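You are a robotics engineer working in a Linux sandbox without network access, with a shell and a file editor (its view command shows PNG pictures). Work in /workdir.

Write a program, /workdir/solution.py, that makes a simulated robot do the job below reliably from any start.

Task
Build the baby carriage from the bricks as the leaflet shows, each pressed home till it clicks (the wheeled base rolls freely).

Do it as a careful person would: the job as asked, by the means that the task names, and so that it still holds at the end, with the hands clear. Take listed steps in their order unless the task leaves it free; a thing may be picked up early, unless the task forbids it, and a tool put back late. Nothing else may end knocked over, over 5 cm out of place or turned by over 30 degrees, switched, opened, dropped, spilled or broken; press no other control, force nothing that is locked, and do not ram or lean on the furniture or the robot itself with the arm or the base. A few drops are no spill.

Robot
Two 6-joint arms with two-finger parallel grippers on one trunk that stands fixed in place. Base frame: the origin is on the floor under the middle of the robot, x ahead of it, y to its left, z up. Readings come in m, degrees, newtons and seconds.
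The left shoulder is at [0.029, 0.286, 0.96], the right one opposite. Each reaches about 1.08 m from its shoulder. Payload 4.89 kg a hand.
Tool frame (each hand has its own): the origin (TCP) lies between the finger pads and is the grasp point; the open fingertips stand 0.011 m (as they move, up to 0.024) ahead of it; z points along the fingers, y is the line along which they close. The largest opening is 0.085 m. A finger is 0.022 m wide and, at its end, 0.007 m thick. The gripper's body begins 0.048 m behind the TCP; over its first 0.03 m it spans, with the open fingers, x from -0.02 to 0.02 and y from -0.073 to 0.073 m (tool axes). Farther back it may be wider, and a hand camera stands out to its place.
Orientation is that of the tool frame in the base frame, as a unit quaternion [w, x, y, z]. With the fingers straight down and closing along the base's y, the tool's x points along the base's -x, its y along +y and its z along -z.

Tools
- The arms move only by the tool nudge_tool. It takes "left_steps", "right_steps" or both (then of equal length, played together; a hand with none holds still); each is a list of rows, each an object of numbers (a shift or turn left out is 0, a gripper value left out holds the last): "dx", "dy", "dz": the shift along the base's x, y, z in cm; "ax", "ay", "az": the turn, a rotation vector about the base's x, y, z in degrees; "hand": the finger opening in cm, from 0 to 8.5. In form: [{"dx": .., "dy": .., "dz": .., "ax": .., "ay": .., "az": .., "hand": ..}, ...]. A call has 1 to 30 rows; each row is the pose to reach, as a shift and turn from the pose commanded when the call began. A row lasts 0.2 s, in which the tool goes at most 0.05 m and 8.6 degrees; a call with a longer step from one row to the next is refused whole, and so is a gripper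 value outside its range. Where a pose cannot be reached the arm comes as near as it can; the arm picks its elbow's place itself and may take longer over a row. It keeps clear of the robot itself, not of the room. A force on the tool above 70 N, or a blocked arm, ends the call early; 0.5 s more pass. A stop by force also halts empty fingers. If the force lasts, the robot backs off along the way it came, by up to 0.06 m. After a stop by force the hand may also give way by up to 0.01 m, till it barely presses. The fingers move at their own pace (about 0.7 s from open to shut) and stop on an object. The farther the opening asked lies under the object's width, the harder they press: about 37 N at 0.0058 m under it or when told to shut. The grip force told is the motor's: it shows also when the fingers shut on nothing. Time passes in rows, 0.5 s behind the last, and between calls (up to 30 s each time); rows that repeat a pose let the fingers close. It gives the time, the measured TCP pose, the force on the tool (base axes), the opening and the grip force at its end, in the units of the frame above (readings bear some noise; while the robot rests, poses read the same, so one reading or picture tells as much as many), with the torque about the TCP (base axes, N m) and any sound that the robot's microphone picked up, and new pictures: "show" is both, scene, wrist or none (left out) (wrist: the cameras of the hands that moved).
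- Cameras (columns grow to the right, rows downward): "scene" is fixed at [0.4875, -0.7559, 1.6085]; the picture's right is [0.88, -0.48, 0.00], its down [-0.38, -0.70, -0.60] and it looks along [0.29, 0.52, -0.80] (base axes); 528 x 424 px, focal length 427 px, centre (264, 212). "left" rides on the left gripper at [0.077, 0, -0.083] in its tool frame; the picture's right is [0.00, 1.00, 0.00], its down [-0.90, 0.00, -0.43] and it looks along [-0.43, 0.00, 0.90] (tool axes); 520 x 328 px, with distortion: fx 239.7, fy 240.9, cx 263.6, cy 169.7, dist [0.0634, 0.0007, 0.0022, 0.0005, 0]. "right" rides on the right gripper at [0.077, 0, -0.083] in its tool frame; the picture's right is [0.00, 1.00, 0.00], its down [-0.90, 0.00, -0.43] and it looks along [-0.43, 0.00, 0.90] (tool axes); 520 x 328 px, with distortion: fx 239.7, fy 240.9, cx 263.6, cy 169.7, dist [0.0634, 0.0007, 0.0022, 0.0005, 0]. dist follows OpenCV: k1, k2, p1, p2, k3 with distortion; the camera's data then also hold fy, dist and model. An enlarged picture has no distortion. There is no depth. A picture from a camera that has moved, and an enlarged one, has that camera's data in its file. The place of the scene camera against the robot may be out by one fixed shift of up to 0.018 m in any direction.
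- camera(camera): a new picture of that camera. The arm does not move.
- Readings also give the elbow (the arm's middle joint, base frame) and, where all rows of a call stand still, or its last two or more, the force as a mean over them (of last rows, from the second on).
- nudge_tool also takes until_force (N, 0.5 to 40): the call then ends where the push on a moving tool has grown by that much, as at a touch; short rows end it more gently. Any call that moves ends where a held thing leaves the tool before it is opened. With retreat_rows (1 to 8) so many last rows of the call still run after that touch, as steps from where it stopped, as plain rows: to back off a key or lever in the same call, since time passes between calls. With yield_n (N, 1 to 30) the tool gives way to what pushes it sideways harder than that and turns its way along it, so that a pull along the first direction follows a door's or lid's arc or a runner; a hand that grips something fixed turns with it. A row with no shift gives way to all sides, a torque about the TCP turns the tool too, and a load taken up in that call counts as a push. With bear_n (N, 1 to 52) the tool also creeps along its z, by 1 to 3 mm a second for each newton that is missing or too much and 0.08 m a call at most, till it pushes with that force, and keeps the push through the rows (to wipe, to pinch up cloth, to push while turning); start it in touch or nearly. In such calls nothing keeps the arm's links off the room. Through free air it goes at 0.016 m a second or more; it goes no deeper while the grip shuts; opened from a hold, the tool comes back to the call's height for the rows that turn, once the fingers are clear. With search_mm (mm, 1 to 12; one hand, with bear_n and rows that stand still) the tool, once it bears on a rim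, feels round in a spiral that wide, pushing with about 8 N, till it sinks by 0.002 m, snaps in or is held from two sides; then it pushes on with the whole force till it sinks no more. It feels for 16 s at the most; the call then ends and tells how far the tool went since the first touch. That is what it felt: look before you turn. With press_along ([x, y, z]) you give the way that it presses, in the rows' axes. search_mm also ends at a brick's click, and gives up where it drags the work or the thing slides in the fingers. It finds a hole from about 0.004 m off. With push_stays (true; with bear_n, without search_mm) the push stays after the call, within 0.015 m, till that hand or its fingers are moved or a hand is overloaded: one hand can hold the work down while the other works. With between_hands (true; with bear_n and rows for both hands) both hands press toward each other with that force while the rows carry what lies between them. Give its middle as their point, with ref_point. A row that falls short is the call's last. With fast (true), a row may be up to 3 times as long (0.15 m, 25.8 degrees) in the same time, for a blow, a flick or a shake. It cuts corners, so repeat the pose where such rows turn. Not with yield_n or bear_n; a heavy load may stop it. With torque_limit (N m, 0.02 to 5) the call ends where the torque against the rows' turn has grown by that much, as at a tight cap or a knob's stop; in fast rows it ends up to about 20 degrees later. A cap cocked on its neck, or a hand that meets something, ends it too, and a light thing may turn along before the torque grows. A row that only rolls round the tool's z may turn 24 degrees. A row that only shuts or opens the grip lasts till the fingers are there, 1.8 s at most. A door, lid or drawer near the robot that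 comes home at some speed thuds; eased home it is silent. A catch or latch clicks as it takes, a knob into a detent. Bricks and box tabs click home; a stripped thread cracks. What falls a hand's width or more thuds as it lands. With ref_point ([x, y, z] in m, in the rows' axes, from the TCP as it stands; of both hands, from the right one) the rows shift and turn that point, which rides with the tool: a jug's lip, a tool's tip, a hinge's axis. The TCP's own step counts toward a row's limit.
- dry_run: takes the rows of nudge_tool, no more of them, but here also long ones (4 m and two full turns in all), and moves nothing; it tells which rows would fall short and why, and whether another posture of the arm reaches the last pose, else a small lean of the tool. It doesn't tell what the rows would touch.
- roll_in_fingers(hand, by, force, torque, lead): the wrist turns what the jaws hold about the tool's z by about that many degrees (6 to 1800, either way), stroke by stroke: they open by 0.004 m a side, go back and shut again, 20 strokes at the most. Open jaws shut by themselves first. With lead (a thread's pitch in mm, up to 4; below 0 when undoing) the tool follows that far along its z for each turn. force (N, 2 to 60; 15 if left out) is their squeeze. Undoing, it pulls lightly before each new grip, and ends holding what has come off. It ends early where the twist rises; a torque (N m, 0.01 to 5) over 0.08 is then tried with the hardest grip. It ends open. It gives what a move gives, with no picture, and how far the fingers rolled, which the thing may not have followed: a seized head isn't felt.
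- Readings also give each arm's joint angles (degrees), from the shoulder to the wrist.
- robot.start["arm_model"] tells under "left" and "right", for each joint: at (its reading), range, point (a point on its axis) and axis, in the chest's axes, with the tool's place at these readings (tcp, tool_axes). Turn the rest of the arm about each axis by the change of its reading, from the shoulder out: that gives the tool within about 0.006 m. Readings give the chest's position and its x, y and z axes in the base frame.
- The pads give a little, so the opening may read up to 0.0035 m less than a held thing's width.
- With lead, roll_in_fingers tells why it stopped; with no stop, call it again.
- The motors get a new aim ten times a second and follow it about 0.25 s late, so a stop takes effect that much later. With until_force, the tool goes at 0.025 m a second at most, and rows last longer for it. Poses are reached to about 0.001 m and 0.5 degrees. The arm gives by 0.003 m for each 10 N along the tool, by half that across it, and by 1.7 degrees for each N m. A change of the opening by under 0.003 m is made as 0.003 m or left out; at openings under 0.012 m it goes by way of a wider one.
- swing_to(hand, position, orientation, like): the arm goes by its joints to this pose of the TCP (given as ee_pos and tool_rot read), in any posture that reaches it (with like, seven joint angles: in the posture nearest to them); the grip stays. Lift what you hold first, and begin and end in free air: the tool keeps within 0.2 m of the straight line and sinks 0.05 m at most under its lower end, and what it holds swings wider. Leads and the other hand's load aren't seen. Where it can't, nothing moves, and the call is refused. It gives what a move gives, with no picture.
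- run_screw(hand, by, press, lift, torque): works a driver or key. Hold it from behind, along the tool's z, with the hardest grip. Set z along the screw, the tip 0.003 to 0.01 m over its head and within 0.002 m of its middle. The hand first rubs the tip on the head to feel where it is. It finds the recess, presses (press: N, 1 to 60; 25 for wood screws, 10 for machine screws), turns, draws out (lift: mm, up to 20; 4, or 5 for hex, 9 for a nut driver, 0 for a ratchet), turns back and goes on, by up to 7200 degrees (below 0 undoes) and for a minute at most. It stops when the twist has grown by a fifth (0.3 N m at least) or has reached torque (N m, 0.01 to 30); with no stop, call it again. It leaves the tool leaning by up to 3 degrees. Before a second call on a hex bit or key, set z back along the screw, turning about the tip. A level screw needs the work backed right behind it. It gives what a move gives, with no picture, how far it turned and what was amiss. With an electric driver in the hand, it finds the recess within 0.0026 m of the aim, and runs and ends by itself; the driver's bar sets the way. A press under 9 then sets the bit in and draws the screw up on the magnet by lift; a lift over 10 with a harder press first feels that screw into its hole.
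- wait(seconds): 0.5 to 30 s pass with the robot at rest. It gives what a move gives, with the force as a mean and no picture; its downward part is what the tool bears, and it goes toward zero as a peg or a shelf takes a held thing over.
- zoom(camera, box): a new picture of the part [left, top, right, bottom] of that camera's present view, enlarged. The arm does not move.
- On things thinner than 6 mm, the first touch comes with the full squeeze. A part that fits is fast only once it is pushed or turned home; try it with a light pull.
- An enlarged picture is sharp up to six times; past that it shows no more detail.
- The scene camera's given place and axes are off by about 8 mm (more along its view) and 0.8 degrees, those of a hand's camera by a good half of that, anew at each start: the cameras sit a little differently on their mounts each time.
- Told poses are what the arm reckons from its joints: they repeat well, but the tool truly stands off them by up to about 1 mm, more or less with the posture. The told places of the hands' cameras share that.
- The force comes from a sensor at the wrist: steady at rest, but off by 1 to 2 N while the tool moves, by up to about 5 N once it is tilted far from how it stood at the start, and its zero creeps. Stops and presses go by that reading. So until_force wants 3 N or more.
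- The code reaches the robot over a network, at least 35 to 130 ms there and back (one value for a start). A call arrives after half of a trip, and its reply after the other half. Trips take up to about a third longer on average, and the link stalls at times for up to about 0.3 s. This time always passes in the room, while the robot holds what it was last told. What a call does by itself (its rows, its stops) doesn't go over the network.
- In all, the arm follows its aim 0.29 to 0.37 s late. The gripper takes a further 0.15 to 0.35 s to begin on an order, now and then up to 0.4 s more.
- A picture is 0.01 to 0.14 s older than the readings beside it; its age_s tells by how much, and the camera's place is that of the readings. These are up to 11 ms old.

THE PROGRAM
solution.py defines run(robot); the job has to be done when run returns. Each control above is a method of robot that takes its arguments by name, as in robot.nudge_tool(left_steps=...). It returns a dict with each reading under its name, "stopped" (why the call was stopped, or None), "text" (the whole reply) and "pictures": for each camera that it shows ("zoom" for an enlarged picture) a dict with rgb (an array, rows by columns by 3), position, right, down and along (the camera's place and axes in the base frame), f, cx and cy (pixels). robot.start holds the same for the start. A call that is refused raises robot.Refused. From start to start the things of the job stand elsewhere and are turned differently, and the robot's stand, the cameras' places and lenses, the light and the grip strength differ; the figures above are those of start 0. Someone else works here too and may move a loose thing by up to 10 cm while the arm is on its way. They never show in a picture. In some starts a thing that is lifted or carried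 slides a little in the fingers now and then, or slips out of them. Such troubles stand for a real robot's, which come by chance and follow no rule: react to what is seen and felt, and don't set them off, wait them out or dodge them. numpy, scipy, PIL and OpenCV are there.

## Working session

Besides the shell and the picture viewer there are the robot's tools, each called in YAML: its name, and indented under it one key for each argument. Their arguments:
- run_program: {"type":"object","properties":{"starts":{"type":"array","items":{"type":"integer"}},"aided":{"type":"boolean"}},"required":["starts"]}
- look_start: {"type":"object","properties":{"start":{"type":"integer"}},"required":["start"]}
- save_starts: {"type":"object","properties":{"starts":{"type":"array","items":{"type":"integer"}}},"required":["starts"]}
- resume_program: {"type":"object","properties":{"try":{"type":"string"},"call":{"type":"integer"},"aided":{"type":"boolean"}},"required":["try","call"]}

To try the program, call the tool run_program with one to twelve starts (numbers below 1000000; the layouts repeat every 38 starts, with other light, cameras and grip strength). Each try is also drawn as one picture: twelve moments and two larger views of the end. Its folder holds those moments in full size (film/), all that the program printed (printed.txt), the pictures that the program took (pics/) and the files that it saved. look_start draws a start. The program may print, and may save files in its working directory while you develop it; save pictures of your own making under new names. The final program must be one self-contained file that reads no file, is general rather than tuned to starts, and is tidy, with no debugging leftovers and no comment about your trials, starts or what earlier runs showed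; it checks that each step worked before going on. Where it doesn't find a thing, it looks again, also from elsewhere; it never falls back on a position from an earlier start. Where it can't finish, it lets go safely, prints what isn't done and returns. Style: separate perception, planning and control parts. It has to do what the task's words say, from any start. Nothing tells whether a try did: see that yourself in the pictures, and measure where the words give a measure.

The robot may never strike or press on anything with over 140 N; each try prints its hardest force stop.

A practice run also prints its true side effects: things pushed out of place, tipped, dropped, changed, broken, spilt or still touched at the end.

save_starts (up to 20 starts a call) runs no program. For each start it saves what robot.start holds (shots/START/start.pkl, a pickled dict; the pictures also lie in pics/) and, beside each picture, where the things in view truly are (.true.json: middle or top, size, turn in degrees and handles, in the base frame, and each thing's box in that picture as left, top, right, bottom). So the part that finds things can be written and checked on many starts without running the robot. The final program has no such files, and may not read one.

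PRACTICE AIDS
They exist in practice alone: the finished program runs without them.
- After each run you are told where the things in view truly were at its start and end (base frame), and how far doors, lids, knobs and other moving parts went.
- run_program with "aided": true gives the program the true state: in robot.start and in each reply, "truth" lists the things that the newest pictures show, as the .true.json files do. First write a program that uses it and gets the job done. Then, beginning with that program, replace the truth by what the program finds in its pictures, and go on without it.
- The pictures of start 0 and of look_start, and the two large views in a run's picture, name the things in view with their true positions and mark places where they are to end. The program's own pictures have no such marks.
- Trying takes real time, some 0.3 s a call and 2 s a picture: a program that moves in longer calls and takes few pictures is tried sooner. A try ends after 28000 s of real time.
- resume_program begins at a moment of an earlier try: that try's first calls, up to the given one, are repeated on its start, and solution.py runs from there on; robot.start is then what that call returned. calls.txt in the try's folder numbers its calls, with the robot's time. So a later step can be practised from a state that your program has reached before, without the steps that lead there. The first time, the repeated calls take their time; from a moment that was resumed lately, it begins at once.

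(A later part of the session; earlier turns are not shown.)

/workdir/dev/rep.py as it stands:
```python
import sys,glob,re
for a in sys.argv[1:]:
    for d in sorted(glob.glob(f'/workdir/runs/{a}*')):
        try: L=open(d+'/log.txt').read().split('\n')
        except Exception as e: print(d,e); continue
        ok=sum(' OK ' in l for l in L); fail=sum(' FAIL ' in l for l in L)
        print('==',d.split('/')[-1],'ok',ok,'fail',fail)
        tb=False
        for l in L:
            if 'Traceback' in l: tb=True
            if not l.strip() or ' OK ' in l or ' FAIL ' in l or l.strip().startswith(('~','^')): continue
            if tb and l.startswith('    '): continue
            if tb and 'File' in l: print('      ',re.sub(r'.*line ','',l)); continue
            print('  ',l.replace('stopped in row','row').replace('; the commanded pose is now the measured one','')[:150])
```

run_program:
  starts: [38,39,42,48,50,71,72,73]
  aided: true

```text
start 38: the program ran to its end; ended at 1161 s after 709 calls; force stops 0; side effects: none; picture: runs/022_start38/film.png
truly, at the start (base frame, m): grey wheeled base middle [0.855, -0.144, 0.758], turned -145.0 degrees; red two-by-two brick middle [0.919, -0.408, 0.752], turned 99.0 degrees; red two-by-two brick middle [0.761, -0.513, 0.752], turned -14.0 degrees; orange round brick middle [0.791, 0.134, 0.752], turned 101.0 degrees; white two-by-six building plate middle [0.819, -0.313, 0.745], turned -156.0 degrees; blue two-by-four brick middle [0.906, 0.229, 0.752], turned -32.0 degrees; blue two-by-four brick middle [0.936, -0.293, 0.752], turned 47.0 degrees; light blue two-by-two brick middle [0.676, -0.108, 0.752], turned -153.0 degrees; yellow two-by-four brick middle [0.803, 0.015, 0.752],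 turned 74.0 degrees; light blue two-by-two brick middle [0.896, -0.517, 0.752], turned 69.0 degrees; pink two-by-two building plate middle [0.69, -0.02, 0.745], turned 178.0 degrees; red two-by-two brick middle [0.687, 0.043, 0.752], turned 93.0 degrees; light green two-by-four brick middle [0.695, 0.202, 0.752], turned 103.0 degrees; red two-by-two brick middle [0.686, -0.593, 0.752], turned 93.0 degrees; light green two-by-three brick middle [0.819, 0.2, 0.752], turned 154.0 degrees; light green two-by-two sloped brick middle [0.8, -0.621, 0.752], turned 7.0 degrees
truly, at the end (base frame, m): grey wheeled base middle [0.771, -0.052, 0.758], turned -137.0 degrees; red two-by-two brick middle [0.759, -0.063, 0.784], turned -137.0 degrees; orange round brick middle [0.724, -0.095, 0.784], turned -47.0 degrees; white two-by-six building plate middle [0.782, -0.041, 0.797], turned -137.0 degrees; blue two-by-four brick middle [0.759, -0.063, 0.809], turned -137.0 degrees; blue two-by-four brick middle [0.806, -0.019, 0.809], turned 43.0 degrees; light blue two-by-two brick middle [0.747, -0.074, 0.829], turned 43.0 degrees; yellow two-by-four brick middle [0.782, -0.041, 0.829], turned 43.0 degrees; light blue two-by-two brick middle [0.818, -0.008, 0.829], turned 133.0 degrees; pink two-by-two building plate middle [0.771, -0.052, 0.841], turned -137.0 degrees; red two-by-two brick middle [0.806, -0.019, 0.784], turned 133.0 degrees; light green two-by-four brick middle [0.806, -0.019, 0.848], turned 43.0 degrees; red two-by-two brick middle [0.747, -0.074, 0.848], turned -137.0 degrees; light green two-by-three brick middle [0.788, -0.036, 0.867], turned -137.0 degrees; light green two-by-two sloped brick middle [0.818, -0.008, 0.867], turned 43.0 degrees; black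 two-by-four brick middle [0.736, -0.085, 0.886], turned -47.0 degrees

start 39: the program ran to its end; ended at 4903 s after 3053 calls; force stops 0; side effects: pram on the floor; picture: runs/022_start39/film.png
truly, at the start (base frame, m): grey wheeled base middle [0.878, -0.209, 0.758], turned -96.0 degrees; red two-by-two brick middle [0.634, -0.283, 0.752], turned -68.0 degrees; red two-by-two brick middle [0.74, -0.318, 0.752], turned -2.0 degrees; orange round brick middle [0.791, 0.557, 0.752], turned -45.0 degrees; white two-by-six building plate middle [0.894, -0.063, 0.745], turned 132.0 degrees; blue two-by-four brick middle [0.885, 0.079, 0.752], turned -64.0 degrees; blue two-by-four brick middle [0.637, -0.072, 0.752], turned 162.0 degrees; light blue two-by-two brick middle [0.838, 0.268, 0.752], turned -41.0 degrees; yellow two-by-four brick middle [0.709, 0.08, 0.752], turned -6.0 degrees; light blue two-by-two brick middle [0.774, -0.463, 0.752], turned 9.0 degrees; pink two-by-two building plate middle [0.881, 0.179, 0.745], turned 167.0 degrees; red two-by-two brick middle [0.801, 0.034, 0.752], turned 105.0 degrees; light green two-by-four brick middle [1.017, 0.346, 0.752], turned 149.0 degrees; red two-by-two brick middle [0.73, -0.058, 0.752], turned 140.0 degrees; light green two-by-three brick middle [0.818, 0.197, 0.752], turned -28.0 degrees; light green two-by-two sloped brick middle [0.696, -0.498, 0.752], turned 169.0 degrees
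truly, at the end (base frame, m): grey wheeled base middle [0.718, -0.134, 0.758], turned -139.0 degrees; red two-by-two brick middle [0.706, -0.144, 0.784], turned -139.0 degrees; orange round brick middle [0.67, -0.176, 0.784], turned 131.0 degrees; white two-by-six building plate middle [0.73, -0.123, 0.796], turned -139.0 degrees; blue two-by-four brick middle [0.755, -0.103, 0.809], turned -139.0 degrees; blue two-by-four brick middle [0.706, -0.144, 0.809], turned 41.0 degrees; light blue two-by-two brick middle [0.767, -0.092, 0.829], turned 131.0 degrees; yellow two-by-four brick middle [0.73, -0.123, 0.829], turned 41.0 degrees; light blue two-by-two brick middle [0.694, -0.155, 0.828], turned -139.0 degrees; pink two-by-two building plate middle [0.718, -0.134, 0.842], turned 41.0 degrees; red two-by-two brick middle [0.694, -0.155, 0.848], turned -49.0 degrees; light green two-by-four brick middle [0.754, -0.102, 0.848], turned -139.0 degrees; red two-by-two brick middle [0.755, -0.103, 0.784], turned -139.0 degrees; light green two-by-three brick middle [0.736, -0.118, 0.867], turned -139.0 degrees; light green two-by-two sloped brick middle [0.766, -0.092, 0.867], turned 41.0 degrees; black two-by-four brick middle [0.921, 0.454, 0.752], turned 59.0 degrees

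start 42: the program ran to its end; ended at 1412 s after 847 calls; force stops 0; side effects: none; picture: runs/022_start42/film.png
truly, at the start (base frame, m): grey wheeled base middle [0.841, -0.061, 0.758], turned -8.0 degrees; red two-by-two brick middle [0.656, -0.283, 0.752], turned -36.0 degrees; red two-by-two brick middle [0.973, -0.437, 0.752], turned 27.0 degrees; orange round brick middle [0.715, 0.153, 0.752], turned 24.0 degrees; white two-by-six building plate middle [0.748, -0.221, 0.745], turned -36.0 degrees; blue two-by-four brick middle [0.907, 0.221, 0.752], turned -89.0 degrees; blue two-by-four brick middle [0.764, -0.524, 0.752], turned 28.0 degrees; light blue two-by-two brick middle [0.676, -0.026, 0.752], turned -5.0 degrees; yellow two-by-four brick middle [0.759, 0.234, 0.752], turned -121.0 degrees; light blue two-by-two brick middle [0.908, -0.291, 0.752], turned 70.0 degrees; pink two-by-two building plate middle [0.835, 0.147, 0.745], turned 65.0 degrees; red two-by-two brick middle [0.895, 0.15, 0.752], turned -87.0 degrees; light green two-by-four brick middle [0.698, -0.097, 0.752], turned 140.0 degrees; red two-by-two brick middle [0.808, -0.418, 0.752], turned -162.0 degrees; light green two-by-three brick middle [0.973, 0.16, 0.752], turned 45.0 degrees; light green two-by-two sloped brick middle [0.991, -0.123, 0.752], turned 35.0 degrees
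truly, at the end (base frame, m): grey wheeled base middle [0.76, 0.021, 0.758], turned -75.0 degrees; red two-by-two brick middle [0.748, 0.068, 0.784], turned 105.0 degrees; red two-by-two brick middle [0.773, -0.025, 0.867], turned -76.0 degrees; orange round brick middle [0.776, -0.04, 0.784], turned 15.0 degrees; white two-by-six building plate middle [0.756, 0.037, 0.797], turned -75.0 degrees; blue two-by-four brick middle [0.748, 0.068, 0.809], turned 105.0 degrees; blue two-by-four brick middle [0.764, 0.006, 0.809], turned -75.0 degrees; light blue two-by-two brick middle [0.769, -0.01, 0.828], turned -75.0 degrees; yellow two-by-four brick middle [0.756, 0.037, 0.829], turned -75.0 degrees; light blue two-by-two brick middle [0.744, 0.083, 0.829], turned -165.0 degrees; pink two-by-two building plate middle [0.761, 0.022, 0.841], turned 15.0 degrees; red two-by-two brick middle [0.769, -0.01, 0.848], turned -165.0 degrees; light green two-by-four brick middle [0.748, 0.068, 0.848], turned -75.0 degrees; red two-by-two brick middle [0.764, 0.006, 0.784], turned 15.0 degrees; light green two-by-three brick middle [0.755, 0.045, 0.867], turned 104.0 degrees; light green two-by-two sloped brick middle [0.745, 0.083, 0.867], turned 105.0 degrees

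start 48: the program ran to its end; ended at 1583 s after 889 calls; force stops 0; side effects: none; picture: runs/022_start48/film.png
truly, at the start (base frame, m): grey wheeled base middle [0.936, 0.0, 0.758], turned 78.0 degrees; red two-by-two brick middle [0.873, -0.452, 0.752], turned 91.0 degrees; red two-by-two brick middle [0.757, 0.002, 0.752], turned 16.0 degrees; orange round brick middle [0.802, 0.31, 0.752], turned 109.0 degrees; white two-by-six building plate middle [0.794, -0.079, 0.745], turned -136.0 degrees; blue two-by-four brick middle [0.682, 0.138, 0.752], turned 17.0 degrees; blue two-by-four brick middle [0.732, -0.382, 0.752], turned -125.0 degrees; light blue two-by-two brick middle [0.823, 0.064, 0.752], turned 85.0 degrees; yellow two-by-four brick middle [0.879, 0.132, 0.752], turned 169.0 degrees; light blue two-by-two brick middle [0.847, -0.365, 0.752], turned 123.0 degrees; pink two-by-two building plate middle [0.692, 0.337, 0.745], turned 37.0 degrees; red two-by-two brick middle [0.82, 0.209, 0.752], turned 36.0 degrees; light green two-by-four brick middle [0.7, 0.254, 0.752], turned 139.0 degrees; red two-by-two brick middle [0.677, -0.103, 0.752], turned -20.0 degrees; light green two-by-three brick middle [0.979, 0.33, 0.752], turned -171.0 degrees; light green two-by-two sloped brick middle [0.943, -0.196, 0.752], turned 12.0 degrees
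truly, at the end (base frame, m): grey wheeled base middle [0.763, 0.004, 0.758], turned 76.0 degrees; red two-by-two brick middle [0.759, -0.011, 0.784], turned -14.0 degrees; red two-by-two brick middle [0.774, 0.051, 0.784], turned 76.0 degrees; orange round brick middle [0.748, -0.058, 0.784], turned -104.0 degrees; white two-by-six building plate middle [0.767, 0.02, 0.797], turned 76.0 degrees; blue two-by-four brick middle [0.76, -0.011, 0.809], turned -104.0 degrees; blue two-by-four brick middle [0.774, 0.051, 0.809], turned -104.0 degrees; light blue two-by-two brick middle [0.756, -0.027, 0.829], turned -13.0 degrees; yellow two-by-four brick middle [0.767, 0.02, 0.829], turned -104.0 degrees; light blue two-by-two brick middle [0.778, 0.067, 0.829], turned -103.0 degrees; pink two-by-two building plate middle [0.764, 0.004, 0.841], turned -103.0 degrees; red two-by-two brick middle [0.756, -0.027, 0.848], turned -103.0 degrees; light green two-by-four brick middle [0.775, 0.051, 0.848], turned -104.0 degrees; red two-by-two brick middle [0.753, -0.043, 0.867], turned -104.0 degrees; light green two-by-three brick middle [0.769, 0.028, 0.867], turned -104.0 degrees; light green two-by-two sloped brick middle [0.779, 0.066, 0.867], turned 77.0 degrees

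start 50: the program ran to its end; ended at 1189 s after 694 calls; force stops 0; side effects: none; picture: runs/022_start50/film.png
truly, at the start (base frame, m): grey wheeled base middle [0.89, -0.135, 0.758], turned -128.0 degrees; red two-by-two brick middle [0.942, -0.401, 0.752], turned -118.0 degrees; red two-by-two brick middle [0.861, -0.357, 0.752], turned 96.0 degrees; orange round brick middle [0.643, 0.201, 0.752], turned -150.0 degrees; white two-by-six building plate middle [0.697, -0.457, 0.745], turned 119.0 degrees; blue two-by-four brick middle [0.738, 0.271, 0.752], turned 67.0 degrees; blue two-by-four brick middle [0.673, -0.222, 0.752], turned -75.0 degrees; light blue two-by-two brick middle [0.692, 0.064, 0.752], turned 1.0 degrees; yellow two-by-four brick middle [0.953, 0.14, 0.752], turned 106.0 degrees; light blue two-by-two brick middle [0.738, -0.123, 0.752], turned 14.0 degrees; pink two-by-two building plate middle [0.784, 0.42, 0.745], turned 0.0 degrees; red two-by-two brick middle [0.84, 0.271, 0.752], turned -56.0 degrees; light green two-by-four brick middle [0.667, -0.016, 0.752], turned 82.0 degrees; red two-by-two brick middle [0.74, -0.233, 0.752], turned -77.0 degrees; light green two-by-three brick middle [0.835, 0.032, 0.752], turned 107.0 degrees; light green two-by-two sloped brick middle [0.783, -0.351, 0.752], turned -97.0 degrees
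truly, at the end (base frame, m): grey wheeled base middle [0.739, -0.085, 0.758], turned -122.0 degrees; red two-by-two brick middle [0.714, -0.127, 0.867], turned 148.0 degrees; red two-by-two brick middle [0.764, -0.045, 0.784], turned 148.0 degrees; orange round brick middle [0.705, -0.14, 0.784], turned 58.0 degrees; white two-by-six building plate middle [0.747, -0.072, 0.797], turned -122.0 degrees; blue two-by-four brick middle [0.73, -0.099, 0.809], turned -122.0 degrees; blue two-by-four brick middle [0.764, -0.045, 0.809], turned 58.0 degrees; light blue two-by-two brick middle [0.773, -0.031, 0.829], turned 148.0 degrees; yellow two-by-four brick middle [0.747, -0.072, 0.829], turned -122.0 degrees; light blue two-by-two brick middle [0.722, -0.113, 0.829], turned -122.0 degrees; pink two-by-two building plate middle [0.739, -0.086, 0.841], turned -122.0 degrees; red two-by-two brick middle [0.722, -0.113, 0.848], turned 148.0 degrees; light green two-by-four brick middle [0.764, -0.045, 0.848], turned -122.0 degrees; red two-by-two brick middle [0.73, -0.099, 0.784], turned 148.0 degrees; light green two-by-three brick middle [0.752, -0.065, 0.867], turned -122.0 degrees; light green two-by-two sloped brick middle [0.773, -0.031, 0.867], turned 58.0 degrees

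start 71: the program ran to its end; ended at 6784 s after 3744 calls; force stops 0; side effects: none; picture: runs/022_start71/film.png
truly, at the start (base frame, m): grey wheeled base middle [0.758, -0.082, 0.758], turned 159.0 degrees; red two-by-two brick middle [0.817, -0.294, 0.752], turned 130.0 degrees; red two-by-two brick middle [0.643, -0.423, 0.752], turned -155.0 degrees; orange round brick middle [0.659, 0.049, 0.752], turned 101.0 degrees; white two-by-six building plate middle [0.963, -0.169, 0.745], turned 112.0 degrees; blue two-by-four brick middle [0.906, 0.075, 0.752], turned 104.0 degrees; blue two-by-four brick middle [0.724, -0.209, 0.752], turned -102.0 degrees; light blue two-by-two brick middle [0.814, 0.509, 0.752], turned 15.0 degrees; yellow two-by-four brick middle [0.675, 0.196, 0.752], turned 178.0 degrees; light blue two-by-two brick middle [0.922, -0.288, 0.752], turned -19.0 degrees; pink two-by-two building plate middle [0.714, 0.42, 0.745], turned -77.0 degrees; red two-by-two brick middle [0.65, 0.283, 0.752], turned -66.0 degrees; light green two-by-four brick middle [0.696, 0.118, 0.752], turned 67.0 degrees; red two-by-two brick middle [0.747, -0.355, 0.752], turned -175.0 degrees; light green two-by-three brick middle [0.627, 0.12, 0.752], turned -113.0 degrees; light green two-by-two sloped brick middle [0.888, -0.012, 0.752], turned -130.0 degrees
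truly, at the end (base frame, m): grey wheeled base middle [0.707, 0.205, 0.758], turned 47.0 degrees; red two-by-two brick middle [0.675, 0.17, 0.867], turned -43.0 degrees; red two-by-two brick middle [0.685, 0.182, 0.848], turned 47.0 degrees; orange round brick middle [0.664, 0.159, 0.784], turned -43.0 degrees; white two-by-six building plate middle [0.718, 0.217, 0.796], turned -133.0 degrees; blue two-by-four brick middle [0.74, 0.24, 0.809], turned -133.0 degrees; blue two-by-four brick middle [0.696, 0.194, 0.809], turned 47.0 degrees; light blue two-by-two brick middle [0.686, 0.182, 0.828], turned -133.0 degrees; yellow two-by-four brick middle [0.718, 0.217, 0.828], turned -133.0 degrees; light blue two-by-two brick middle [0.751, 0.252, 0.829], turned -43.0 degrees; pink two-by-two building plate middle [0.707, 0.205, 0.841], turned 137.0 degrees; red two-by-two brick middle [0.74, 0.24, 0.784], turned -43.0 degrees; light green two-by-four brick middle [0.74, 0.24, 0.848], turned 47.0 degrees; red two-by-two brick middle [0.696, 0.194, 0.784], turned -43.0 degrees; light green two-by-three brick middle [0.724, 0.223, 0.867], turned -133.0 degrees; light green two-by-two sloped brick middle [0.751, 0.252, 0.867], turned 47.0 degrees

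start 72: the program ran to its end; ended at 1608 s after 871 calls; force stops 0; side effects: none; picture: runs/022_start72/film.png
truly, at the start (base frame, m): grey wheeled base middle [0.935, -0.098, 0.758], turned -67.0 degrees; red two-by-two brick middle [0.95, -0.434, 0.752], turned 8.0 degrees; red two-by-two brick middle [0.808, -0.248, 0.752], turned 121.0 degrees; orange round brick middle [0.629, 0.079, 0.752], turned 138.0 degrees; white two-by-six building plate middle [0.758, -0.372, 0.745], turned 99.0 degrees; blue two-by-four brick middle [0.668, 0.321, 0.752], turned 142.0 degrees; blue two-by-four brick middle [0.795, -0.094, 0.752], turned 165.0 degrees; light blue two-by-two brick middle [0.719, -0.015, 0.752], turned -80.0 degrees; yellow two-by-four brick middle [0.92, 0.1, 0.752], turned 116.0 degrees; light blue two-by-two brick middle [0.702, -0.466, 0.752], turned 103.0 degrees; pink two-by-two building plate middle [0.727, 0.058, 0.745], turned -5.0 degrees; red two-by-two brick middle [0.798, 0.039, 0.752], turned 64.0 degrees; light green two-by-four brick middle [0.868, 0.251, 0.752], turned 27.0 degrees; red two-by-two brick middle [0.728, -0.179, 0.752], turned 111.0 degrees; light green two-by-three brick middle [0.627, 0.23, 0.752], turned -78.0 degrees; light green two-by-two sloped brick middle [0.836, -0.346, 0.752], turned -77.0 degrees
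truly, at the end (base frame, m): grey wheeled base middle [0.695, -0.09, 0.758], turned -93.0 degrees; red two-by-two brick middle [0.694, -0.122, 0.848], turned 177.0 degrees; orange round brick middle [0.692, -0.154, 0.784], turned -3.0 degrees; white two-by-six building plate middle [0.696, -0.074, 0.797], turned -93.0 degrees; blue two-by-four brick middle [0.698, -0.043, 0.809], turned -93.0 degrees; blue two-by-four brick middle [0.695, -0.106, 0.809], turned 87.0 degrees; light blue two-by-two brick middle [0.699, -0.027, 0.829], turned -3.0 degrees; yellow two-by-four brick middle [0.696, -0.074, 0.829], turned -93.0 degrees; light blue two-by-two brick middle [0.694, -0.122, 0.828], turned -3.0 degrees; pink two-by-two building plate middle [0.696, -0.09, 0.841], turned -93.0 degrees; red two-by-two brick middle [0.694, -0.106, 0.784], turned -3.0 degrees; light green two-by-four brick middle [0.698, -0.043, 0.848], turned 87.0 degrees; red two-by-two brick middle [0.698, -0.042, 0.784], turned -93.0 degrees; light green two-by-three brick middle [0.697, -0.067, 0.867], turned -93.0 degrees; light green two-by-two sloped brick middle [0.699, -0.027, 0.867], turned 87.0 degrees; black two-by-four brick middle [0.693, -0.139, 0.886], turned 177.0 degrees

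start 73: the program ran to its end; ended at 1351 s after 762 calls; force stops 0; side effects: none; picture: runs/022_start73/film.png
truly, at the start (base frame, m): grey wheeled base middle [0.85, 0.053, 0.758], turned 146.0 degrees; red two-by-two brick middle [0.635, -0.326, 0.752], turned 113.0 degrees; red two-by-two brick middle [0.704, 0.069, 0.752], turned -83.0 degrees; orange round brick middle [0.706, 0.142, 0.752], turned -68.0 degrees; white two-by-six building plate middle [0.788, -0.189, 0.745], turned -83.0 degrees; blue two-by-four brick middle [0.986, 0.21, 0.752], turned -118.0 degrees; blue two-by-four brick middle [0.912, -0.316, 0.752], turned -126.0 degrees; light blue two-by-two brick middle [0.854, 0.195, 0.752], turned -46.0 degrees; yellow two-by-four brick middle [1.06, 0.225, 0.752], turned -122.0 degrees; light blue two-by-two brick middle [0.671, -0.102, 0.752], turned -7.0 degrees; pink two-by-two building plate middle [0.769, 0.519, 0.745], turned -121.0 degrees; red two-by-two brick middle [0.857, 0.392, 0.752], turned -167.0 degrees; light green two-by-four brick middle [0.709, 0.303, 0.752], turned -140.0 degrees; red two-by-two brick middle [0.814, -0.324, 0.752], turned -135.0 degrees; light green two-by-three brick middle [0.631, 0.039, 0.752], turned 0.0 degrees; light green two-by-two sloped brick middle [0.823, -0.075, 0.752], turned -172.0 degrees
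truly, at the end (base frame, m): grey wheeled base middle [0.767, -0.014, 0.758], turned 61.0 degrees; red two-by-two brick middle [0.79, 0.028, 0.784], turned -119.0 degrees; red two-by-two brick middle [0.759, -0.028, 0.784], turned 151.0 degrees; orange round brick middle [0.721, -0.062, 0.784], turned -29.0 degrees; white two-by-six building plate middle [0.775, 0.0, 0.797], turned -119.0 degrees; blue two-by-four brick middle [0.79, 0.028, 0.809], turned 61.0 degrees; blue two-by-four brick middle [0.759, -0.028, 0.809], turned 61.0 degrees; light blue two-by-two brick middle [0.798, 0.042, 0.829], turned 61.0 degrees; yellow two-by-four brick middle [0.775, 0.0, 0.829], turned 61.0 degrees; light blue two-by-two brick middle [0.751, -0.042, 0.829], turned -119.0 degrees; pink two-by-two building plate middle [0.767, -0.014, 0.841], turned 60.0 degrees; red two-by-two brick middle [0.744, -0.056, 0.867], turned -29.0 degrees; light green two-by-four brick middle [0.791, 0.028, 0.848], turned -119.0 degrees; red two-by-two brick middle [0.752, -0.042, 0.848], turned 150.0 degrees; light green two-by-three brick middle [0.779, 0.007, 0.867], turned 61.0 degrees; light green two-by-two sloped brick middle [0.799, 0.041, 0.867], turned 61.0 degrees
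```

```bash
cd /workdir; python3 dev/rep.py 022_start38 022_start42 022_start48 022_start50 022_start72 022_start73 | cut -c1-150
```

```text
== 022_start38 ok 17 fail 3
    103.5 #57 v25 moving the yellow 2x4 brick
    132.7 #72 v27 moving the light blue 2x2 brick
    160.7 #89 v30 moving the wheeled base
    184.0 #103 v32 moving the pink 2x2 plate
    305.2 #178 v46      offset [-0.42  0.36  3.82 -0.72  0.2   0.21] held [-4.87 -0.98 -0.52]
    306.5 #180 v47      offset [ 0.45  0.8   6.61 -0.19 -0.29  0.15] held [-5.05 -1.02 -0.72]
    319.5 #192 v50      offset [ 0.08  0.32  3.82 -0.25 -0.28  0.02] held [-4.7  -1.02 -0.65]
    341.9 #205 v52 DROP white 2x6 plate [804.87 -85.5  848.88] [80.72 45.    2.06]
    345.3 #207 v52 trouble: the white 2x6 plate slipped out of the fingers
    390.9 #245 v60 moving the green 2x3 slope
    393.4 #247 v61 trouble: no room to take the green 2x3 slope
    396.5 #249 v62 moving the green 2x3 slope
    551.1 #348 v79 DROP light blue 2x2 brick [ 706.7  -119.85  864.37] [45.22 45.    3.05]
    554.4 #350 v79 trouble: the light blue 2x2 brick slipped out of the fingers
    679.6 #427 v94 trouble: the red 2x2 brick slipped out of the fingers
    731.3 #457 v100 DROP green 2x4 brick [710.09 182.65 824.19] [-83.91  45.     9.46]
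    734.7 #459 v100 trouble: the green 2x4 brick slipped out of the fingers
    738.6 #461 v101 looking for: green 2x4 brick
    759.1 #471 v106    stray green 2x4 brick 5 at [770.67 143.18 750.  ] fit [749.7  145.68 753.93] lean 179 low -0.2 score 0.29
    759.1 #471 v106 standing up the green 2x4 brick
    759.1 #471 v106    grip left [-103.35   45.      1.05] w 64 area 341
    779.5 #478 v106    put [713.23 206.34 755.3 ] lean 75 [136.01 -60.     0.  ]
    805.1 #488 v107 looking for: green 2x4 brick
    822.8 #498 v112    stray green 2x4 brick 5 at [726.15 195.32 750.  ] fit [722.46 196.76 755.63] lean 91 low -0.3 score 0.35
    822.8 #498 v112 standing up the green 2x4 brick
    822.8 #498 v112    grip left [135.56  30.     0.05] w 64 area 315
    891.4 #532 v118      offset [ 0.45 -0.5   4.41  0.13  0.45 -0.03] held [ 0.61 -1.99  1.21]
    892.7 #534 v119      offset [ 0.77 -0.02  6.82  0.05  0.58 -0.08] held [ 0.16 -1.54  0.84]
   1003.6 #612 v133 DROP red 2x2 brick [ 846.22 -305.02  839.68] [-34.99  45.    -2.4 ]
   1006.9 #614 v133 trouble: the red 2x2 brick slipped out of the fingers
   1095.0 #668 v144 DROP black 2x4 brick [747.32  28.23 892.8 ] [39.56 35.   -9.64]
   1097.9 #670 v144 trouble: the black 2x4 brick slipped out of the fingers
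   1102.6 #672 v145 moving the black 2x4 brick
   1161.4 #709 v151 built 17 cpu 115 mem 361
== 022_start42 ok 17 fail 1
    111.1 #59 v26 moving the wheeled base
    156.7 #83 v29 DROP orange round brick [724.99 108.69 823.73] [ -3.53  35.   -10.06]
    160.2 #85 v29 trouble: the orange round brick slipped out of the fingers
    162.7 #87 v30 looking for: orange round brick
    181.7 #97 v35    stray orange round brick 5 at [754.3  162.34 749.76] fit [751.79 161.1  753.96] lean 178 low -0.0 score 0.21
    181.7 #97 v35 standing up the orange round brick
    181.7 #97 v35    grip left [-36.43  44.97  -2.56] w 32 area 85
    199.9 #104 v35    put [881.   -30.79 755.03] lean 75 [ 83.84 -60.    -0.  ]
    222.6 #113 v36 looking for: orange round brick
    245.8 #124 v41    stray orange round brick 5 at [881.38 -45.78 749.76] fit [879.69 -43.12 755.93] lean 91 low 0.3 score 0.23
    245.8 #124 v41 standing up the orange round brick
    245.8 #124 v41    grip right [83.1 30.   0. ] w 32 area 154
    329.3 #169 v48 DROP red 2x2 brick [ 797.65 -308.35  806.35] [-31.21  35.     0.27]
    332.7 #171 v48 trouble: the red 2x2 brick slipped out of the fingers
    335.5 #173 v49 looking for: red 2x2 brick
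    353.0 #183 v54    stray red 2x2 brick 5 at [ 878.39 -356.26  749.76] fit [ 876.21 -355.93  753.86] lean 179 low 0.0 score 0.36
    353.0 #183 v54 standing up the red 2x2 brick
    353.0 #183 v54    grip right [62.05 45.   -0.98] w 32 area 341
    368.9 #189 v54    put [ 872.15 -364.87  754.97] lean 74 [-148.03  -60.      0.  ]
    394.2 #199 v55 looking for: red 2x2 brick
    411.3 #209 v60    stray red 2x2 brick 5 at [ 885.79 -357.1   749.76] fit [ 882.07 -356.98  755.91] lean 90 low 0.4 score 0.36
    411.3 #209 v60 standing up the red 2x2 brick
    411.3 #209 v60    grip right [-147.35   15.      0.01] w 32 area 334
    432.5 #216 v60    put [ 877.94 -361.31  743.77] lean 15 [-147.3  -60.    -0. ]
    546.5 #296 v74 DROP white 2x6 plate [ 747.43 -176.21  829.2 ] [-60.5  -50.     5.04]
    549.8 #298 v74 trouble: the white 2x6 plate slipped out of the fingers
    553.9 #300 v75 moving the white 2x6 plate
    594.7 #316 v78 trouble: no way to shift the carriage
    694.6 #371 v89 DROP blue 2x4 brick [807.63 151.29 820.62] [-44.69  45.    11.32]
    698.2 #373 v89 trouble: the blue 2x4 brick slipped out of the fingers
    701.5 #375 v90 looking for: pink 2x2 plate
    719.2 #385 v95    stray pink 2x2 plate 5 at [834.98 152.78 749.76] fit [835.14 148.33 742.8 ] lean 3 low -1.3 score 0.08
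    739.6 #404 v107 moving the blue 2x4 brick
    804.8 #442 v114      offset [-0.74  0.58  4.03  0.39 -0.35  0.31] held [-9.19 -0.53 -0.2 ]
    806.1 #444 v115      offset [-0.93 -0.46  6.98  0.32 -0.19  0.3 ] held [-9.51 -0.4  -0.22]
   1037.2 #620 v148 DROP green 2x4 brick [735.58  78.88 903.93] [-30.01  35.     8.09]
   1040.3 #622 v148 trouble: the green 2x4 brick slipped out of the fingers
   1042.8 #624 v149 looking for: green 2x4 brick
   1061.0 #634 v154    stray green 2x4 brick 5 at [877.51  84.74 749.76] fit [891.83  88.43 754.28] lean 179 low 0.3 score 0.29
   1061.0 #634 v154 standing up the green 2x4 brick
   1061.0 #634 v154    grip left [-69.91  45.    -0.78] w 64 area 341
   1080.9 #641 v154    put [876.82 128.75 755.12] lean 76 [109.7 -60.   -0. ]
   1104.0 #650 v155 looking for: green 2x4 brick
   1122.7 #660 v160    stray green 2x4 brick 5 at [884.87 113.32 749.76] fit [881.92 115.26 755.41] lean 89 low -0.3 score 0.32
   1122.7 #660 v160 standing up the green 2x4 brick
   1122.7 #660 v160    grip left [109.23   0.    -0.18] w 64 area 360
   1135.8 #666 v160    put [878.44 124.42 747.49] lean 29 [108.96 -60.    -0.  ]
   1183.7 #695 v165 moving the green 2x3 brick
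   1242.0 #738 v173 moving the green 2x2 slope
   1411.8 #847 v194 built 17 cpu 166 mem 363
== 022_start48 ok 17 fail 3
    108.6 #57 v25 moving the red 2x2 brick
    134.1 #71 v27 moving the light blue 2x2 brick
    164.3 #88 v30 trouble: something new lies on the building site
    167.8 #90 v31 moving the white 2x6 plate
    203.7 #107 v34 moving the wheeled base
    208.8 #109 v35 trouble: no room to take the wheeled base
    218.3 #113 v37 moving the wheeled base
    243.7 #127 v39 moving the green 2x3 slope
    290.5 #151 v42 DROP orange round brick [775.97 161.46 835.03] [ 3.86 35.    5.69]
    293.4 #153 v42 trouble: the orange round brick slipped out of the fingers
    295.9 #155 v43 looking for: orange round brick
    315.1 #165 v48    stray orange round brick 5 at [759.31 211.52 750.06] fit [756.71 210.04 754.21] lean 180 low 0.3 score 0.25
    315.1 #165 v48 standing up the orange round brick
    315.1 #165 v48    grip left [-67.14  45.    -0.49] w 32 area 130
    335.1 #172 v48    put [801.13 289.21 755.33] lean 75 [ 82.97 -60.     0.  ]
    355.5 #180 v49 looking for: orange round brick
    373.0 #190 v54    stray orange round brick 5 at [802.63 276.81 750.06] fit [801.35 278.55 756.1 ] lean 90 low 0.3 score 0.32
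    373.0 #190 v54 standing up the orange round brick
    373.0 #190 v54    grip left [82.47 30.   -0.  ] w 32 area 154
    446.8 #232 v61 DROP red 2x2 brick [688.1  -94.68 823.46] [-9.78 35.    1.99]
    450.2 #234 v61 trouble: the red 2x2 brick slipped out of the fingers
    452.8 #236 v62 looking for: red 2x2 brick
    475.9 #247 v67    stray red 2x2 brick 5 at [ 750.96 -133.72  750.06] fit [ 747.61 -132.28  758.3 ] lean 144 low -0.4 score 0.32
    475.9 #247 v67 standing up the red 2x2 brick
    475.9 #247 v67    grip left [-148.78    0.      0.26] w 32 area 124
    499.3 #255 v67    put [919.78 -70.46 755.75] lean 84 [ 91.32 -60.     0.  ]
    527.8 #265 v68 looking for: red 2x2 brick
    552.4 #276 v73    stray red 2x2 brick 5 at [924.96 -82.25 750.06] fit [920.33 -80.1  756.1 ] lean 90 low 0.2 score 0.43
    552.4 #276 v73 standing up the red 2x2 brick
    552.4 #276 v73    grip right [93.24 30.   -0.4 ] w 32 area 314
    680.5 #363 v88      offset [ 0.35 -0.09  3.21 -0.07 -0.8   0.61] held [-0.48 -0.32 -1.28]
    824.7 #453 v104 DROP yellow 2x4 brick [835.97  99.49 857.05] [-22.4   45.    -8.66]
    827.5 #455 v104 trouble: the yellow 2x4 brick slipped out of the fingers
    830.3 #457 v105 looking for: yellow 2x4 brick
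    848.3 #467 v110    stray yellow 2x4 brick 5 at [901.04  44.87 750.06] fit [900.65  45.5  754.39] lean 179 low 0.0 score 0.33
    848.3 #467 v110 standing up the yellow 2x4 brick
    848.3 #467 v110    grip left [-22.67  15.    -0.01] w 32 area 218
    865.4 #473 v110    put [918.75  89.14 777.13] lean 106 [ 97.37 -60.    -0.  ]
    887.6 #482 v111 looking for: yellow 2x4 brick
    904.2 #493 v116    stray yellow 2x4 brick 5 at [937.3   41.56 750.06] fit [932.63  46.35 762.43] lean 149 low -0.2 score 0.34
    904.2 #493 v116 standing up the yellow 2x4 brick
    904.2 #493 v116    grip left [ 13.69  14.72 -11.3 ] w 64 area 294
    919.2 #499 v116    put [673.55 126.72 755.39] lean 76 [133.63 -60.     0.  ]
    941.8 #508 v117 looking for: yellow 2x4 brick
    959.6 #518 v122    stray yellow 2x4 brick 5 at [686.4  115.1  750.06] fit [681.71 118.78 756.03] lean 90 low 0.1 score 0.37
    959.6 #518 v122 standing up the yellow 2x4 brick
    959.6 #518 v122    grip right [132.81  15.    -0.13] w 64 area 245
    982.0 #525 v122    put [ 839.2  -122.39  744.41] lean 15 [-106.67  -60.      0.  ]
   1097.1 #589 v132 DROP light blue 2x2 brick [ 818.65 -162.75  828.63] [-15.33  45.     9.02]
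   1100.2 #591 v132 trouble: the light blue 2x2 brick slipped out of the fingers
   1103.1 #593 v133 moving the light blue 2x2 brick
   1219.6 #668 v147 moving the red 2x2 brick
   1283.3 #703 v153 moving the green 2x3 brick
   1362.8 #755 v163      offset [ 0.36 -0.05 -0.05 -0.03 -1.05  0.42] held [-0.78  0.69  0.42]
   1385.4 #768 v165 DROP red 2x2 brick [746.97 -73.53 923.68] [-9.44 35.   -7.13]
   1388.3 #770 v165 trouble: the red 2x2 brick slipped out of the fingers
   1391.0 #772 v166 looking for: red 2x2 brick
   1410.3 #792 v178 looking for: red 2x2 brick
   1432.8 #802 v183    stray red 2x2 brick 5 at [ 744.57 -298.56  750.06] fit [ 742.14 -299.53  755.87] lean 90 low 0.0 score 0.38
   1432.8 #802 v183 standing up the red 2x2 brick
   1432.8 #802 v183    grip right [-11.14 -30.    -0.02] w 32 area 313
   1449.7 #808 v183    put [ 757.53 -319.58  744.3 ] lean 15 [-11.65  45.     0.  ]
   1489.1 #834 v188      offset [ 0.11 -0.62  2.73  0.21 -0.23  0.09] held [-2.51  0.21  0.29]
   1583.0 #889 v198 built 17 cpu 161 mem 359
== 022_start50 ok 17 fail 6
    112.2 #57 v25 moving the light blue 2x2 brick
    140.0 #73 v28 trouble: something new lies on the building site
    151.7 #77 v30 moving the wheeled base
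    325.1 #178 v49 DROP blue 2x4 brick [728.94 124.89 812.97] [43.08 35.   -6.28]
    328.3 #180 v49 trouble: the blue 2x4 brick slipped out of the fingers
    398.7 #223 v57 DROP blue 2x4 brick [775.04 -22.7  869.09] [-100.75  -58.     -0.01]
    401.8 #225 v57 trouble: the blue 2x4 brick slipped out of the fingers
    457.5 #262 v64 moving the yellow 2x4 brick
    524.8 #303 v71 DROP light blue 2x2 brick [693.3   35.02 832.68] [-41.36  45.     2.4 ]
    527.7 #305 v71 trouble: the light blue 2x2 brick slipped out of the fingers
    530.6 #307 v72 looking for: light blue 2x2 brick
    551.6 #317 v77    stray light blue 2x2 brick 5 at [735.13  21.92 749.55] fit [729.86  23.38 755.35] lean 90 low -0.0 score 0.32
    551.6 #317 v77 standing up the light blue 2x2 brick
    551.6 #317 v77    grip right [118.94   0.     0.04] w 32 area 360
    574.7 #325 v77    put [879.9  -44.71 747.39] lean 29 [-90.93 -60.     0.  ]
    647.5 #363 v83 DROP light blue 2x2 brick [844.56 -25.32 837.87] [-9.85 45.   -4.78]
    651.0 #365 v83 trouble: the light blue 2x2 brick slipped out of the fingers
    654.0 #367 v84 looking for: light blue 2x2 brick
    672.5 #377 v89    stray light blue 2x2 brick 5 at [921.42 -79.39 749.55] fit [918.4  -78.48 754.2 ] lean 177 low 0.1 score 0.32
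    672.5 #377 v89 standing up the light blue 2x2 brick
    672.5 #377 v89    grip left [-83.53  44.96   3.1 ] w 32 area 344
    697.2 #385 v89    put [918.91 129.15 754.73] lean 74 [ 96.42 -60.    -0.  ]
    722.5 #395 v90 looking for: light blue 2x2 brick
    742.5 #405 v95    stray light blue 2x2 brick 5 at [923.99 109.86 749.55] fit [920.7  112.45 754.77] lean 90 low -0.7 score 0.36
    742.5 #405 v95 standing up the light blue 2x2 brick
    742.5 #405 v95    grip left [95.74  0.   -0.4 ] w 32 area 360
    755.4 #411 v95    put [919.54 124.8  747.57] lean 30 [ 96. -60.  -0.]
    796.8 #438 v100      offset [ 0.03 -1.11  4.01  0.2  -0.26  0.25] held [-4.68 -0.14 -0.11]
    798.2 #440 v101      offset [ 0.25 -1.1   7.33  0.11 -0.36  0.27] held [-4.28 -0.29 -0.14]
    811.0 #450 v104      offset [-0.41 -1.13  3.86  0.09 -0.06 -0.  ] held [-4.33 -0.12 -0.09]
    812.4 #452 v105      offset [-0.35 -1.08  6.79  0.16 -0.1  -0.05] held [-4.39 -0.14 -0.13]
    825.1 #462 v108      offset [-0.1  -1.32  3.96  0.09 -0.27 -0.21] held [-4.72 -0.29 -0.06]
    826.5 #464 v109      offset [-0.05 -1.24  6.99  0.01 -0.36 -0.21] held [-4.8  -0.38 -0.04]
    840.2 #475 v112      offset [ 0.06 -0.39  2.8   0.1  -0.4   0.13] held [-4.71  0.3  -0.13]
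    909.8 #517 v121      offset [ 0.18  1.    3.45  0.16  0.01 -0.18] held [-0.59 -0.2   0.08]
    911.3 #519 v122      offset [ 0.28  0.89  7.09  0.09 -0.09 -0.2 ] held [-0.44 -0.14  0.01]
    979.9 #560 v130 DROP green 2x3 brick [827.76  19.49 845.84] [-129.18   45.      8.91]
    983.0 #562 v130 trouble: the green 2x3 brick slipped out of the fingers
   1070.1 #617 v141      offset [-0.02  0.43 -0.16  0.65 -0.39  0.53] held [ 1.07 -1.16  0.43]
   1189.4 #694 v156 built 17 cpu 120 mem 353
== 022_start72 ok 17 fail 0
    106.9 #57 v25 moving the light blue 2x2 brick
    135.4 #73 v28 moving the wheeled base
    253.7 #139 v39 DROP red 2x2 brick [700.96  19.83 853.03] [12.26 45.    6.95]
    257.0 #141 v39 trouble: the red 2x2 brick slipped out of the fingers
    259.8 #143 v40 looking for: red 2x2 brick
    283.7 #155 v45    stray red 2x2 brick 5 at [692.06  60.79 750.06] fit [695.01  59.21 754.86] lean 176 low 0.0 score 0.34
    283.7 #155 v45 standing up the red 2x2 brick
    283.7 #155 v45    grip left [-49.96  44.9    4.71] w 32 area 251
    303.5 #162 v45    put [634.08  87.22 755.54] lean 77 [129.43 -60.     0.  ]
    327.5 #171 v46 looking for: red 2x2 brick
    346.8 #181 v51    stray red 2x2 brick 5 at [644.19  77.87 750.06] fit [640.99  79.58 756.27] lean 90 low 0.4 score 0.43
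    346.8 #181 v51 standing up the red 2x2 brick
    346.8 #181 v51    grip right [129.38  30.    -0.08] w 32 area 313
    566.4 #328 v76 moving the yellow 2x4 brick
    575.3 #331 v77 trouble: no room to take the yellow 2x4 brick
    580.5 #333 v78 moving the yellow 2x4 brick
    655.2 #376 v85 DROP light blue 2x2 brick [ 700.73 -252.06  838.72] [ 40.54  45.   -10.71]
    659.2 #378 v85 trouble: the light blue 2x2 brick slipped out of the fingers
    731.2 #426 v95 DROP pink 2x2 plate [709.62 -42.63 881.35] [94.18 45.    2.62]
    734.8 #428 v95 trouble: the pink 2x2 plate slipped out of the fingers
    738.7 #430 v96 looking for: pink 2x2 plate
    756.2 #440 v101    stray pink 2x2 plate 5 at [709.95 -21.   840.06] fit [705.08 -23.49 843.5 ] lean 2 low 99.8 score 0.53
    756.2 #440 v101 standing up the pink 2x2 plate
    756.2 #440 v101    grip left [-86.95   0.    -0.16] w 32 area 77
    843.0 #485 v108 DROP red 2x2 brick [ 858.09 -322.2   861.72] [42.98 45.   -0.92]
    846.6 #487 v108 trouble: the red 2x2 brick slipped out of the fingers
    849.9 #489 v109 looking for: red 2x2 brick
    866.7 #499 v114    stray red 2x2 brick 5 at [ 939.37 -254.42  750.06] fit [ 939.39 -253.95  753.41] lean 180 low -0.6 score 0.35
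    866.7 #499 v114 standing up the red 2x2 brick
    866.7 #499 v114    grip right [44.13 30.    0.33] w 32 area 326
    882.6 #505 v114    put [ 882.41 -209.29  755.88] lean 89 [-75.77 -60.     0.  ]
    901.7 #513 v115 looking for: red 2x2 brick
    918.7 #523 v120    stray red 2x2 brick 5 at [ 881.82 -199.16  750.06] fit [ 879.85 -200.67  755.92] lean 90 low 0.0 score 0.40
    918.7 #523 v120 standing up the red 2x2 brick
    918.7 #523 v120    grip right [-75.29  30.    -0.28] w 32 area 313
   1036.0 #590 v132 DROP green 2x3 brick [672.71  88.76 859.07] [-24.32  45.    -8.03]
   1039.1 #592 v132 trouble: the green 2x3 brick slipped out of the fingers
   1041.7 #594 v133 looking for: green 2x3 brick
   1060.3 #604 v138    stray green 2x3 brick 5 at [625.54  45.73 750.06] fit [626.23  47.38 754.21] lean 179 low 0.0 score 0.35
   1060.3 #604 v138 standing up the green 2x3 brick
   1060.3 #604 v138    grip left [ 46.66 -59.98   2.01] w 32 area 321
   1079.0 #610 v138    put [631.4   82.08 761.98] lean 67 [-14.17  52.5   -0.  ]
   1096.3 #618 v139 looking for: green 2x3 brick
   1118.6 #628 v144    stray green 2x3 brick 5 at [682.43  66.64 750.06] fit [681.4   68.45 753.96] lean 179 low -0.2 score 0.31
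   1118.6 #628 v144 standing up the green 2x3 brick
   1118.6 #628 v144    grip left [-15.82  45.    -0.07] w 32 area 385
   1139.0 #635 v144    put [677.82  88.97 763.03] lean 74 [103.82 -60.     0.  ]
   1161.1 #644 v145 looking for: green 2x3 brick
   1179.4 #654 v150    stray green 2x3 brick 5 at [694.32  22.18 750.06] fit [692.03  47.13 754.51] lean 179 low 0.3 score 0.25
   1214.4 #656 v151 shifting the carriage
   1214.4 #656 v151    grip left [-91.56   0.     0.  ] w 32 area 105
   1241.0 #670 v153 looking for: green 2x3 brick
   1259.0 #680 v158    stray green 2x3 brick 5 at [692.76  46.1  750.06] fit [691.59  47.13 754.48] lean 178 low -0.0 score 0.34
   1259.0 #680 v158 standing up the green 2x3 brick
   1259.0 #680 v158    grip left [ 96.97 -59.99   1.78] w 32 area 359
   1275.2 #686 v158    put [671.1   78.94 762.27] lean 69 [ 6.09 52.5   0.  ]
   1293.6 #694 v159 looking for: green 2x3 brick
   1311.7 #704 v164    stray green 2x3 brick 5 at [738.89  88.17 750.06] fit [720.23  82.72 754.03] lean 180 low 0.1 score 0.36
   1311.7 #704 v164 standing up the green 2x3 brick
   1311.7 #704 v164    grip left [-86.16  30.     0.08] w 48 area 367
   1331.8 #711 v164    put [634.76  88.04 756.09] lean 90 [123.31 -60.     0.  ]
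   1355.6 #720 v165 looking for: green 2x3 brick
   1376.8 #730 v170    stray green 2x3 brick 5 at [644.19  77.03 750.06] fit [640.64  79.33 756.2 ] lean 90 low 0.4 score 0.38
   1376.8 #730 v170 standing up the green 2x3 brick
   1376.8 #730 v170    grip left [-57.7  -15.     0.02] w 48 area 333
   1395.9 #737 v170    put [637.43  84.08 748.07] lean 30 [-57.97  45.     0.  ]
   1490.0 #795 v180 moving the red 2x2 brick
   1608.1 #871 v194 built 17 cpu 211 mem 360
== 022_start73 ok 17 fail 1
    120.1 #59 v26 moving the wheeled base
    155.1 #74 v28 moving the light blue 2x2 brick
    195.9 #97 v31 DROP orange round brick [704.97  69.11 824.45] [-33.06  45.    -0.18]
    198.8 #99 v31 trouble: the orange round brick slipped out of the fingers
    201.5 #101 v32 looking for: orange round brick
    220.9 #111 v37    stray orange round brick 5 at [741.95  66.02 749.75] fit [737.61  64.49 756.13] lean 89 low 0.5 score 0.21
    220.9 #111 v37 standing up the orange round brick
    220.9 #111 v37    grip left [-30.99 -15.     0.54] w 23 area 56
    237.5 #117 v37    put [755.09 111.75 761.87] lean 90 [-30.73  30.    -0.  ]
    250.1 #124 v38 looking for: orange round brick
    269.6 #134 v43    stray orange round brick 5 at [762.19 120.71 749.75] fit [759.48 118.97 755.62] lean 88 low -0.2 score 0.12
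    290.3 #153 v55 looking for: orange round brick
    335.1 #164 v60    stray orange round brick 5 at [757.96 118.37 749.75] fit [759.16 119.27 756.27] lean 88 low 0.4 score 0.25
    335.1 #164 v60 standing up the orange round brick
    335.1 #164 v60    grip left [-120.79   15.      0.  ] w 32 area 172
    354.8 #171 v60    put [640.08 122.19 744.79] lean 13 [ 89.6 -60.   -0. ]
    398.1 #188 v62 trouble: the fingers did not close on the orange round brick
    454.4 #219 v68 DROP red 2x2 brick [737.    -5.8  843.56] [-39.15  35.     9.5 ]
    457.2 #221 v68 trouble: the red 2x2 brick slipped out of the fingers
    459.8 #223 v69 looking for: red 2x2 brick
    484.4 #234 v74    stray red 2x2 brick 5 at [753.55 -13.97 774.75] fit [748.91 -11.67 785.58] lean 2 low 35.7 score 0.50
    484.4 #234 v74 standing up the red 2x2 brick
    484.4 #234 v74    grip left [-33.49   0.    -0.07] w 32 area 252
    568.4 #279 v81 DROP red 2x2 brick [ 648.57 -287.74  831.4 ] [-12.31  35.     3.  ]
    571.2 #281 v81 trouble: the red 2x2 brick slipped out of the fingers
    573.8 #283 v82 looking for: red 2x2 brick
    590.7 #293 v87    stray red 2x2 brick 5 at [ 703.71 -261.36  749.75] fit [ 700.62 -262.09  755.88] lean 90 low 0.3 score 0.40
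    590.7 #293 v87 standing up the red 2x2 brick
    590.7 #293 v87    grip right [24.32 30.   -0.13] w 32 area 314
    641.7 #317 v90 trouble: the red 2x2 brick slipped out of the fingers
    700.9 #359 v99 moving the green 2x2 slope
    751.4 #392 v105 moving the blue 2x4 brick
    795.1 #416 v108 DROP blue 2x4 brick [821.59  83.28 871.72] [-46.46  35.    -7.7 ]
    798.6 #418 v108 trouble: the blue 2x4 brick slipped out of the fingers
    837.9 #450 v115 moving the yellow 2x4 brick
    913.5 #493 v122 DROP light blue 2x2 brick [696.82 -88.35 859.97] [63.87 35.    9.09]
    916.5 #495 v122 trouble: the light blue 2x2 brick slipped out of the fingers
    919.7 #497 v123 looking for: light blue 2x2 brick
    938.5 #507 v128    stray light blue 2x2 brick 5 at [ 661.9  -158.51  749.75] fit [ 660.35 -157.17  755.81] lean 90 low 0.0 score 0.34
    938.5 #507 v128 standing up the light blue 2x2 brick
    938.5 #507 v128    grip left [-63.63  30.     1.11] w 32 area 313
   1114.4 #616 v148 moving the red 2x2 brick
   1237.1 #691 v163      offset [ 0.28  0.02 -0.21 -0.29 -0.79  0.12] held [0.11 1.2  1.22]
   1350.5 #762 v177 built 17 cpu 160 mem 361
```

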